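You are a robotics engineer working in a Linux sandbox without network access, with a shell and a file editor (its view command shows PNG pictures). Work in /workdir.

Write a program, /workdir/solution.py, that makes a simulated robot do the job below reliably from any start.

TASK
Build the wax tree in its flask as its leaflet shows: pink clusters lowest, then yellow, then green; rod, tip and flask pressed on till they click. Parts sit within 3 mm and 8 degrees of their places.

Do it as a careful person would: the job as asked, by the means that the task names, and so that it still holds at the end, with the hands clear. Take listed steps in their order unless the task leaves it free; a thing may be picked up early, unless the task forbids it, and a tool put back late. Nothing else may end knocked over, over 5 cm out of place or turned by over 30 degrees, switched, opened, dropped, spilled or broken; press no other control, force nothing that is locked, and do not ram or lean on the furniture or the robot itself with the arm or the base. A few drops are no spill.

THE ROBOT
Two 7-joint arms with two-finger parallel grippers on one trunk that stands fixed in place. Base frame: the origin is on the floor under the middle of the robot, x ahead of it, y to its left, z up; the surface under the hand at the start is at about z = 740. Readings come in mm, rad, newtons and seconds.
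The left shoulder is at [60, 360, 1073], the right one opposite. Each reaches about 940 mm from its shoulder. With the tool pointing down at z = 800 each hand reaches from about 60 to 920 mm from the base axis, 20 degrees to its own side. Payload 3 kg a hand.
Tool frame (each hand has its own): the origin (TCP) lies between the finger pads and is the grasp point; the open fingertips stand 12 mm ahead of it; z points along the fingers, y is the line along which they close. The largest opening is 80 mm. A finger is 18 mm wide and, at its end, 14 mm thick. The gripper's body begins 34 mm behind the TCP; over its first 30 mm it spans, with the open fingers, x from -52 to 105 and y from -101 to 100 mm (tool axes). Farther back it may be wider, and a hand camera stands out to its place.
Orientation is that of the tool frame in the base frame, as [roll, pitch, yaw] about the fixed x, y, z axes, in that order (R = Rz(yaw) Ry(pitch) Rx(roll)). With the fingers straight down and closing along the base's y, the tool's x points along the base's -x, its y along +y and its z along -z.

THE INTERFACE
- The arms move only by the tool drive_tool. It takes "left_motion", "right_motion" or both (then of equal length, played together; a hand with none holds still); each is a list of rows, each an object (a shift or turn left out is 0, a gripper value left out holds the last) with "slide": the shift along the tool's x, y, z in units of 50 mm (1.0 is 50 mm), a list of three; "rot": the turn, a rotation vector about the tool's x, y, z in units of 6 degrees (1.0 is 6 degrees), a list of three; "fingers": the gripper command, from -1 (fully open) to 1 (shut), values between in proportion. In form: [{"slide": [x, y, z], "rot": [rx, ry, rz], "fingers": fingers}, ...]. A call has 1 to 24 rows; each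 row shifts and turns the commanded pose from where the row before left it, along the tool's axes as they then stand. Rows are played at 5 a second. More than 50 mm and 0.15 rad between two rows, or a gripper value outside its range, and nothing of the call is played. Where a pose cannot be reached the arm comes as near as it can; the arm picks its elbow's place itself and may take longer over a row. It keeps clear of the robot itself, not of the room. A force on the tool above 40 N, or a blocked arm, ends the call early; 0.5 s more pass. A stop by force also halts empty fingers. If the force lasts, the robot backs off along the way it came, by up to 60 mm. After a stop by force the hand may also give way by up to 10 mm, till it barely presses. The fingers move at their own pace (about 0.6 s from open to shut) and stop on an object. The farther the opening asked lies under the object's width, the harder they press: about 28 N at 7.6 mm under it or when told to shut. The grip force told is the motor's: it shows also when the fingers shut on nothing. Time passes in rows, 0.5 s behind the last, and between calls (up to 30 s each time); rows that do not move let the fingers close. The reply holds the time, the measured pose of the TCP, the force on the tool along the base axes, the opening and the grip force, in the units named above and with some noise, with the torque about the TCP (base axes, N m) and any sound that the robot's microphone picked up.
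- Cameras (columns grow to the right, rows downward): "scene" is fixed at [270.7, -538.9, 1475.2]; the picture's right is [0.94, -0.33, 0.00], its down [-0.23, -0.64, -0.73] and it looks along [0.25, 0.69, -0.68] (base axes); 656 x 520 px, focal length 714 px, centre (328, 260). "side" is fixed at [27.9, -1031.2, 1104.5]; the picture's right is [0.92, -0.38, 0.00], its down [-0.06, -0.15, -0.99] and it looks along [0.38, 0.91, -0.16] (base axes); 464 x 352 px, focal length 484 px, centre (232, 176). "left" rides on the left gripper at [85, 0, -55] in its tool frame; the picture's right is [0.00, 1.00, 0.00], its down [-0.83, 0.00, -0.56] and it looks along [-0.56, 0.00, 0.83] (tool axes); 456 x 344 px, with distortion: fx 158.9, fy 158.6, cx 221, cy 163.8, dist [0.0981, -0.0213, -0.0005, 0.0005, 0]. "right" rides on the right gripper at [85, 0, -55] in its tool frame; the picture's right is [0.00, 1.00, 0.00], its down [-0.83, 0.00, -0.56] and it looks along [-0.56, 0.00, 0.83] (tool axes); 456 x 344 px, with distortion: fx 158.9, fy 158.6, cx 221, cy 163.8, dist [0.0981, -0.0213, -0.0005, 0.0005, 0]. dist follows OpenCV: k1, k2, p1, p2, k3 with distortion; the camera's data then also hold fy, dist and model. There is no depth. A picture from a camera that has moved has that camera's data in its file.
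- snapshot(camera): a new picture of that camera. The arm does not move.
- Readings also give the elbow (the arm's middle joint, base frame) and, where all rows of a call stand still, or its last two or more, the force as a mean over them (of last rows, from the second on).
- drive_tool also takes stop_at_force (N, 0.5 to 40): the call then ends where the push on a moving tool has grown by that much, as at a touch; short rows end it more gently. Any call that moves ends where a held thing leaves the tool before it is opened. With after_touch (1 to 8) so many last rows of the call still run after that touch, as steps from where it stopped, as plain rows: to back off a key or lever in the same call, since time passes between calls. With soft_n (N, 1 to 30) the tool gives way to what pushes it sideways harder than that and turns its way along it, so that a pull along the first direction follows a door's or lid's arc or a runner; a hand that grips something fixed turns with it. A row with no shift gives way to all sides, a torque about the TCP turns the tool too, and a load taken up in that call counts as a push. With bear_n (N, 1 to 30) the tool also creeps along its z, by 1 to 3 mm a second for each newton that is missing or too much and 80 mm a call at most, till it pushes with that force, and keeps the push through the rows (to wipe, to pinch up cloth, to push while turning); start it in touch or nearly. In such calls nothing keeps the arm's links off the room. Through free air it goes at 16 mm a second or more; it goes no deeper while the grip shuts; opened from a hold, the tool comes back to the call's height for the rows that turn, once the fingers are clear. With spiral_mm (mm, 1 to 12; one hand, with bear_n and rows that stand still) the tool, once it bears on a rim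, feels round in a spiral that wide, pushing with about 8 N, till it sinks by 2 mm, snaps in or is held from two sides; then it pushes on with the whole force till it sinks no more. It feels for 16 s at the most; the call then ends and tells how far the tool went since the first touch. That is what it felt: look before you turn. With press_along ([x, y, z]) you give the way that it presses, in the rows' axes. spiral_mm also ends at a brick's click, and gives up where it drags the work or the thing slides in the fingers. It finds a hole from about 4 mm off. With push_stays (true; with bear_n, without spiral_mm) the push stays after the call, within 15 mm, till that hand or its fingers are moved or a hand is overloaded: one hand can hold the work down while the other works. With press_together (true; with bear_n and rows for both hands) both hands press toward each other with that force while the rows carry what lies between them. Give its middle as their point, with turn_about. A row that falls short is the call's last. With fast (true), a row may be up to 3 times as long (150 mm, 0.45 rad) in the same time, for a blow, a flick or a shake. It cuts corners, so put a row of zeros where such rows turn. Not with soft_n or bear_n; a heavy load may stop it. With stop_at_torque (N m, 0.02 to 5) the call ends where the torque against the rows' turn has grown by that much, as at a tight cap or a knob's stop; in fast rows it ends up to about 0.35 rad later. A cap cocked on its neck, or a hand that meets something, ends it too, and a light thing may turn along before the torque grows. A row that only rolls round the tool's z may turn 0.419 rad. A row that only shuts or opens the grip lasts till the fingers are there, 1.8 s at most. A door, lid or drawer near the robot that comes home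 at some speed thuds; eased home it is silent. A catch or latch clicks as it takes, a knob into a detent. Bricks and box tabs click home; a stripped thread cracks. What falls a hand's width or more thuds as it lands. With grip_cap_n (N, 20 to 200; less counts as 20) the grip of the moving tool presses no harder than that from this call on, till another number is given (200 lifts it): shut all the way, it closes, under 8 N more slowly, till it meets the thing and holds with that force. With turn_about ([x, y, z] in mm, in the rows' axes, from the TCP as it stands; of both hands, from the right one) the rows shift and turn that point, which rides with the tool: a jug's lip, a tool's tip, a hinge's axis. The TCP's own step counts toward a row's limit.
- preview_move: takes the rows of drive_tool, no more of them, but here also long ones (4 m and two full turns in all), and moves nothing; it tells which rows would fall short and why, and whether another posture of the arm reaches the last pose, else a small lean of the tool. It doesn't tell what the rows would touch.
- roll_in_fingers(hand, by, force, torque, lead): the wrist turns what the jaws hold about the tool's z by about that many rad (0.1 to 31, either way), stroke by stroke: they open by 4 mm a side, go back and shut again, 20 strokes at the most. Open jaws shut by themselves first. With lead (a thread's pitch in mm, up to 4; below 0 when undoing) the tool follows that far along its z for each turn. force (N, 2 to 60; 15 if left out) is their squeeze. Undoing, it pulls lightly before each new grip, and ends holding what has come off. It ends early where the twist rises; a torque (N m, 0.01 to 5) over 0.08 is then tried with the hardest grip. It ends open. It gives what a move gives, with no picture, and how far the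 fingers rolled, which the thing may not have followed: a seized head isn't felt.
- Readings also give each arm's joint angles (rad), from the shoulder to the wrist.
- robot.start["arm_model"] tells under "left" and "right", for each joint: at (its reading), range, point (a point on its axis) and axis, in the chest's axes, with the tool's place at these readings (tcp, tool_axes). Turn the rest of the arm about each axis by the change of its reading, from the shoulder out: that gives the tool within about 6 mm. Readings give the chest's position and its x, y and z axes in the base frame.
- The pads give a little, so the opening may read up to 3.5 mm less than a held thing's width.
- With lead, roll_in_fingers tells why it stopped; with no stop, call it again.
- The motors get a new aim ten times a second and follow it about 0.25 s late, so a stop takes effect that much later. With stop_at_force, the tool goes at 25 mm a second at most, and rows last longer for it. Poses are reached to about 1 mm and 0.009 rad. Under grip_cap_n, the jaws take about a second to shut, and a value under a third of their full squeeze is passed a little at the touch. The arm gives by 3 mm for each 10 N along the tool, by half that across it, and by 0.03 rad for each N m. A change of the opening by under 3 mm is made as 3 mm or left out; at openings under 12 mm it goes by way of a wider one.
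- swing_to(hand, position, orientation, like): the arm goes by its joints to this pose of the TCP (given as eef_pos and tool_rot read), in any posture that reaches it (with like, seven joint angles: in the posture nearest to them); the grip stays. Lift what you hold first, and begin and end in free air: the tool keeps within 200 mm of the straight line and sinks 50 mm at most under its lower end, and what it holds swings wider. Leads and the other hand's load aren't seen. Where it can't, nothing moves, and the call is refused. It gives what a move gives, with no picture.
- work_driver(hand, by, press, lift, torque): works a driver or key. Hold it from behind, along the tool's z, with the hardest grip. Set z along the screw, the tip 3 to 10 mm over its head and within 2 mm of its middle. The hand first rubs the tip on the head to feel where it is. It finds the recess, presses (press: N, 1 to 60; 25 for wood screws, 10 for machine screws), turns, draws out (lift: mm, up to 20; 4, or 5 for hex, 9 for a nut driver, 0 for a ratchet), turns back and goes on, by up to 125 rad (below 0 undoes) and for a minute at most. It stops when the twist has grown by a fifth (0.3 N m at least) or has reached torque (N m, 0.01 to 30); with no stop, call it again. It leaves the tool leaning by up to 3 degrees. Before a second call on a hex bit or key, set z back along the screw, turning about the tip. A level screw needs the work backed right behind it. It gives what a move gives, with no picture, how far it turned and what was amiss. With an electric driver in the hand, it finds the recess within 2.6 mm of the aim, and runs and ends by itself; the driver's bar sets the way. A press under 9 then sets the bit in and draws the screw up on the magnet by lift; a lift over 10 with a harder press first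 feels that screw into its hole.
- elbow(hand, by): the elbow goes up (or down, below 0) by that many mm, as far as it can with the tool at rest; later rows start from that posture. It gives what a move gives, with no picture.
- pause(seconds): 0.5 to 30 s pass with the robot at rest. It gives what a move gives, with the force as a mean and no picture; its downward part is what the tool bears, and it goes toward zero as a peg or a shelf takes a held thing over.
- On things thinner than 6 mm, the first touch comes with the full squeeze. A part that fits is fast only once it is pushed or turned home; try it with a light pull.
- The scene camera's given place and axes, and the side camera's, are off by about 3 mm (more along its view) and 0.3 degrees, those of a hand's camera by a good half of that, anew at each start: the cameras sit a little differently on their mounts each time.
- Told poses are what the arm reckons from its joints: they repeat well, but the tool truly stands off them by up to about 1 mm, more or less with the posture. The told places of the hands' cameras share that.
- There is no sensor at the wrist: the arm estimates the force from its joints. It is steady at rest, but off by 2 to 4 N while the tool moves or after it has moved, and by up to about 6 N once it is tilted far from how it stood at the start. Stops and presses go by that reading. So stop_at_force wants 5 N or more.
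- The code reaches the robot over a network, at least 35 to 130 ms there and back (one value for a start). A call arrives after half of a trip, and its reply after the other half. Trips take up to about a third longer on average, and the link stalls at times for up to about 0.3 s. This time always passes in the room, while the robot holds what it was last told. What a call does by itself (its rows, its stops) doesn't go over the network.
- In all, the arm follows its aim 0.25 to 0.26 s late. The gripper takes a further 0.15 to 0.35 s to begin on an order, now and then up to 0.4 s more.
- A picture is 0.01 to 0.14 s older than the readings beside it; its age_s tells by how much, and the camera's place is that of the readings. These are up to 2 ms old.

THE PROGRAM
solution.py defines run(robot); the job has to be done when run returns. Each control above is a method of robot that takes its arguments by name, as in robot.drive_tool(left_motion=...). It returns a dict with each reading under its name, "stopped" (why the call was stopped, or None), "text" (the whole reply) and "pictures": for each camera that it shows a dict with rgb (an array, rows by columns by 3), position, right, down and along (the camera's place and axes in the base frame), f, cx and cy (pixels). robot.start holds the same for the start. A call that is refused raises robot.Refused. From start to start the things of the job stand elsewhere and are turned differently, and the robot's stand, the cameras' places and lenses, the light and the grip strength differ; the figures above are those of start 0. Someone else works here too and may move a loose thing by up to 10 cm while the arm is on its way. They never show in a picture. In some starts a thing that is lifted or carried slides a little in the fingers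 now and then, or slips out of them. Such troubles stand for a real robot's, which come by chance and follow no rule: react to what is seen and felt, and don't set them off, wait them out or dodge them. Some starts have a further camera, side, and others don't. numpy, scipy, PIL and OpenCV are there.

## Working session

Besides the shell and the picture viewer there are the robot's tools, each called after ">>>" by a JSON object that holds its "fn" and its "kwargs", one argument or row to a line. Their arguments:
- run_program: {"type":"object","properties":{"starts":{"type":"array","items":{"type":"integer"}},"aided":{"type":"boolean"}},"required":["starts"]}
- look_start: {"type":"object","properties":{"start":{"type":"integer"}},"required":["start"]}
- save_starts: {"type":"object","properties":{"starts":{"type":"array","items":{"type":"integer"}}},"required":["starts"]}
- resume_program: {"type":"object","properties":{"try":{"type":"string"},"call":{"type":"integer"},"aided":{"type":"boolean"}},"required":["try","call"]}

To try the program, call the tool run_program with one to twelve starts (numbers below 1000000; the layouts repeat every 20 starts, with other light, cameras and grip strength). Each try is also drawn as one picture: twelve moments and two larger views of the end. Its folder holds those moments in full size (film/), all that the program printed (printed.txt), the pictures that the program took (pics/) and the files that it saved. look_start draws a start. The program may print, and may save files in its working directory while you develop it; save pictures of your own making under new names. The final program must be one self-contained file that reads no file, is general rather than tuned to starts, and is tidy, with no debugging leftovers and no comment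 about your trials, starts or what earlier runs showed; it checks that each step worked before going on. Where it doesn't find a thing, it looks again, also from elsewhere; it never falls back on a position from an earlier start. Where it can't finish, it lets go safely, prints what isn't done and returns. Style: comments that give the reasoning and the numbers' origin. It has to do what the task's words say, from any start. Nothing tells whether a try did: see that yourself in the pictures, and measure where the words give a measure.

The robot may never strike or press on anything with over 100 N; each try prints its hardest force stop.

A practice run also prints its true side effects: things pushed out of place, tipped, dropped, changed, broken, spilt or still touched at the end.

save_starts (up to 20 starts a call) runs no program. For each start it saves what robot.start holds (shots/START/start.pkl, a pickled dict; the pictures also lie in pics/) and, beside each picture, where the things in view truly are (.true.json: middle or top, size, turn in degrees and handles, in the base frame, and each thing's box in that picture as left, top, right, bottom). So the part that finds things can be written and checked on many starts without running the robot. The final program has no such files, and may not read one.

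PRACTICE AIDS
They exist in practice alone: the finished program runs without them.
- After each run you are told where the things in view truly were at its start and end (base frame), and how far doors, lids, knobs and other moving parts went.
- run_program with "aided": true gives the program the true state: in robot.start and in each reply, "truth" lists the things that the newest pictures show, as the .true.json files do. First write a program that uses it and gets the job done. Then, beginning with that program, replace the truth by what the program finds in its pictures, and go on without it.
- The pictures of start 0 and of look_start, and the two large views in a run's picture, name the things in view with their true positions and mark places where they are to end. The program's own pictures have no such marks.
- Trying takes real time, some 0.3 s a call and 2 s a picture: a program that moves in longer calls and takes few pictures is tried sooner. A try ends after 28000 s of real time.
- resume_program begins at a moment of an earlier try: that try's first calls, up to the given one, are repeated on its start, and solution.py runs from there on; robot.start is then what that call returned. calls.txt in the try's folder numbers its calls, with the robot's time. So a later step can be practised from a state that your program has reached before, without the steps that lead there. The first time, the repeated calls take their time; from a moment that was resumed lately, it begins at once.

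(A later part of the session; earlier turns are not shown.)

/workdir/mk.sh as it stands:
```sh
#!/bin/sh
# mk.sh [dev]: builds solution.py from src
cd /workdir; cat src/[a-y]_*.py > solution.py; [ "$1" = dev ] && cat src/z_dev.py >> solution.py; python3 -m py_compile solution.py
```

>>> {"fn": "resume_program", "kwargs": {
  "try": "119_start1087",
  "call": 650,
  "aided": true
}}

```text
start 1087: the program ran to its end; ended at 993 s after 10 calls; force stops 0; side effects: none; picture: runs/121_start1087/film.png
truly, at the start (base frame, mm): sprue base middle [435.0, 115.0, 748.0], turned -3.0 degrees; bead cluster middle [583.0, -112.0, 746.0], turned 25.0 degrees; bead cluster middle [445.0, 214.0, 746.0], turned -102.0 degrees; disc cluster middle [699.0, 73.0, 746.0], turned -14.0 degrees; disc cluster middle [445.0, -133.0, 746.0], turned 164.0 degrees; earring cluster middle [487.0, 313.0, 746.0], turned -110.0 degrees; earring cluster middle [604.0, 186.0, 746.0], turned -62.0 degrees; earring cluster middle [696.0, 194.0, 746.0], turned -171.0 degrees; earring cluster middle [506.0, 199.0, 746.0], turned -96.0 degrees; flask sleeve middle [403.0, 4.0, 757.0], turned 17.0 degrees; sprue rod middle [655.0, 20.0, 805.0], turned -90.0 degrees; wax tip middle [631.0, 68.0, 747.0], turned -11.0 degrees; casting flask middle [536.0, 68.0, 770.0], turned 81.0 degrees; hatch panel middle [640.0, -263.0, 786.0], turned 180.0 degrees; barrel panel middle [640.0, -305.0, 786.0], turned 0.0 degrees; barrel panel middle [640.0, -343.0, 786.0], turned 0.0 degrees
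truly, at the end (base frame, mm): sprue base middle [631.0, 331.0, 748.0], turned -2.0 degrees; bead cluster middle [631.0, 331.0, 776.0], turned -88.0 degrees; bead cluster middle [631.0, 331.0, 766.0], turned -178.0 degrees; disc cluster middle [631.0, 330.0, 798.0], turned -89.0 degrees; disc cluster middle [631.0, 331.0, 787.0], turned -178.0 degrees; earring cluster middle [631.0, 331.0, 810.0], turned -175.0 degrees; earring cluster middle [631.0, 331.0, 821.0], turned 93.0 degrees; earring cluster middle [631.0, 331.0, 832.0], turned -177.0 degrees; earring cluster middle [631.0, 331.0, 843.0], turned 93.0 degrees; flask sleeve middle [403.0, 4.0, 757.0], turned 17.0 degrees; wax tip middle [631.0, 331.0, 857.0], turned -11.0 degrees; casting flask middle [631.0, 331.0, 809.0], turned 86.0 degrees; wax tree leaflet middle [887.0, 185.0, 873.0], turned -97.0 degrees; bearing bush middle [408.0, -425.0, 748.0], turned -90.0 degrees; contact ring middle [465.0, -454.0, 746.0], turned -90.0 degrees; shaft spacer middle [475.0, -398.0, 751.0], turned -90.0 degrees
sprue base ([631.0, 331.0, 748.0], -2.0, 0)
flask sleeve ([403.0, 4.0, 757.0], 17.0, 0)
bead cluster ([631.0, 331.0, 766.0], -178.0, 0)
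bead cluster ([631.0, 331.0, 776.0], -88.0, 0)
disc cluster ([631.0, 331.0, 787.0], -178.0, 0)
disc cluster ([631.0, 330.0, 798.0], -89.0, 0)
sprue rod ([631.0, 331.0, 802.0], -90.0, 0)
casting flask ([631.0, 331.0, 809.0], 86.0, 180)
earring cluster ([631.0, 331.0, 810.0], -175.0, 0)
earring cluster ([631.0, 331.0, 821.0], 93.0, 0)
earring cluster ([631.0, 331.0, 832.0], -177.0, 0)
earring cluster ([631.0, 331.0, 843.0], 93.0, 0)
wax tip ([631.0, 331.0, 857.0], -11.0, 0)
```

>>> {"fn": "resume_program", "kwargs": {
  "try": "119_start1088",
  "call": 923,
  "aided": true
}}

```text
start 1088: the program ran to its end; ended at 1417 s after 10 calls; force stops 0; side effects: none; picture: runs/122_start1088/film.png
truly, at the start (base frame, mm): sprue base middle [511.0, -74.0, 748.0], turned -82.0 degrees; bead cluster middle [290.0, 242.0, 746.0], turned 103.0 degrees; bead cluster middle [563.0, 142.0, 746.0], turned 57.0 degrees; disc cluster middle [457.0, 246.0, 746.0], turned -36.0 degrees; disc cluster middle [544.0, 401.0, 746.0], turned -165.0 degrees; earring cluster middle [627.0, 35.0, 746.0], turned -153.0 degrees; earring cluster middle [650.0, 132.0, 746.0], turned 9.0 degrees; earring cluster middle [382.0, 222.0, 746.0], turned -128.0 degrees; earring cluster middle [576.0, 311.0, 746.0], turned -64.0 degrees; flask sleeve middle [461.0, 165.0, 757.0], turned 3.0 degrees; sprue rod middle [555.0, 20.0, 805.0], turned -90.0 degrees; wax tip middle [583.0, -113.0, 747.0], turned 41.0 degrees; casting flask middle [336.0, -111.0, 770.0], turned -162.0 degrees; hatch panel middle [540.0, -263.0, 786.0], turned 180.0 degrees; barrel panel middle [540.0, -305.0, 786.0], turned 0.0 degrees; barrel panel middle [540.0, -343.0, 786.0], turned 0.0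 degrees
truly, at the end (base frame, mm): sprue base middle [330.0, 69.0, 748.0], turned -107.0 degrees; bead cluster middle [331.0, 69.0, 776.0], turned -153.0 degrees; bead cluster middle [331.0, 69.0, 766.0], turned -63.0 degrees; disc cluster middle [331.0, 69.0, 798.0], turned 27.0 degrees; disc cluster middle [331.0, 69.0, 787.0], turned 117.0 degrees; earring cluster middle [331.0, 69.0, 832.0], turned 118.0 degrees; earring cluster middle [331.0, 69.0, 843.0], turned -152.0 degrees; earring cluster middle [331.0, 69.0, 810.0], turned 117.0 degrees; earring cluster middle [331.0, 69.0, 821.0], turned 27.0 degrees; flask sleeve middle [461.0, 165.0, 757.0], turned 3.0 degrees; wax tip middle [330.0, 69.0, 857.0], turned 16.0 degrees; casting flask middle [330.0, 69.0, 809.0], turned -17.0 degrees; end plate middle [408.0, -280.0, 753.0], turned -90.0 degrees; hatch panel middle [540.0, -263.0, 786.0], turned 180.0 degrees; barrel panel middle [540.0, -305.0, 786.0], turned 0.0 degrees; bearing bush middle [308.0, -425.0, 748.0], turned -90.0 degrees
sprue base ([330.0, 69.0, 748.0], -107.0, 0)
flask sleeve ([461.0, 165.0, 757.0], 3.0, 0)
bead cluster ([331.0, 69.0, 766.0], -63.0, 0)
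bead cluster ([331.0, 69.0, 776.0], -153.0, 0)
disc cluster ([331.0, 69.0, 787.0], 117.0, 0)
disc cluster ([331.0, 69.0, 798.0], 27.0, 0)
sprue rod ([330.0, 69.0, 802.0], -116.0, 0)
casting flask ([330.0, 69.0, 809.0], -17.0, 180)
earring cluster ([331.0, 69.0, 810.0], 117.0, 0)
earring cluster ([331.0, 69.0, 821.0], 27.0, 0)
earring cluster ([331.0, 69.0, 832.0], 118.0, 0)
earring cluster ([331.0, 69.0, 843.0], -152.0, 0)
wax tip ([330.0, 69.0, 857.0], 16.0, 0)
```

```bash
cd /workdir && ./mk.sh; cmp solution.py solution_119.py && cmp solution.py runs/119_start1089/solution.py && echo "solution.py is the program of run 119"; grep -c truth solution.py; tail -25 solution.py
```

```text
solution.py is the program of run 119
0
    job, done, tries, lost = Job(robot), 0, 0, True
    try:
        while done < len(ORDER):
            try:
                if lost:
                    job.recover()
                else:
                    job.add()
                job.check()
                lost, tries = False, 0 if job.progress() > done else tries + 1
                done = job.progress()
            except (Retry, robot.Refused) as trouble:
                print(f'Step {done + 1} ({ORDER[done]}): {trouble}.')
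                lost, tries = True, tries + 1
            if tries > 14:
                raise Unfinished(f'the {ORDER[done]} could not be put in its place')
        askew = abs(np.degrees(np.diff(job.deviations())[-1]))
        print('The tree stands in its flask.' if askew <= 8 else
              f'Not done: the top cluster is {askew:.0f} degrees askew, out of reach in the flask.')
    except Unfinished as trouble:
        print(f'Not done: {", ".join(ORDER[done:])}; {trouble}.')
    try:
        job.let_go()
    except (Retry, robot.Refused) as trouble:
        print(f'The hands could not be cleared: {trouble}.')
```

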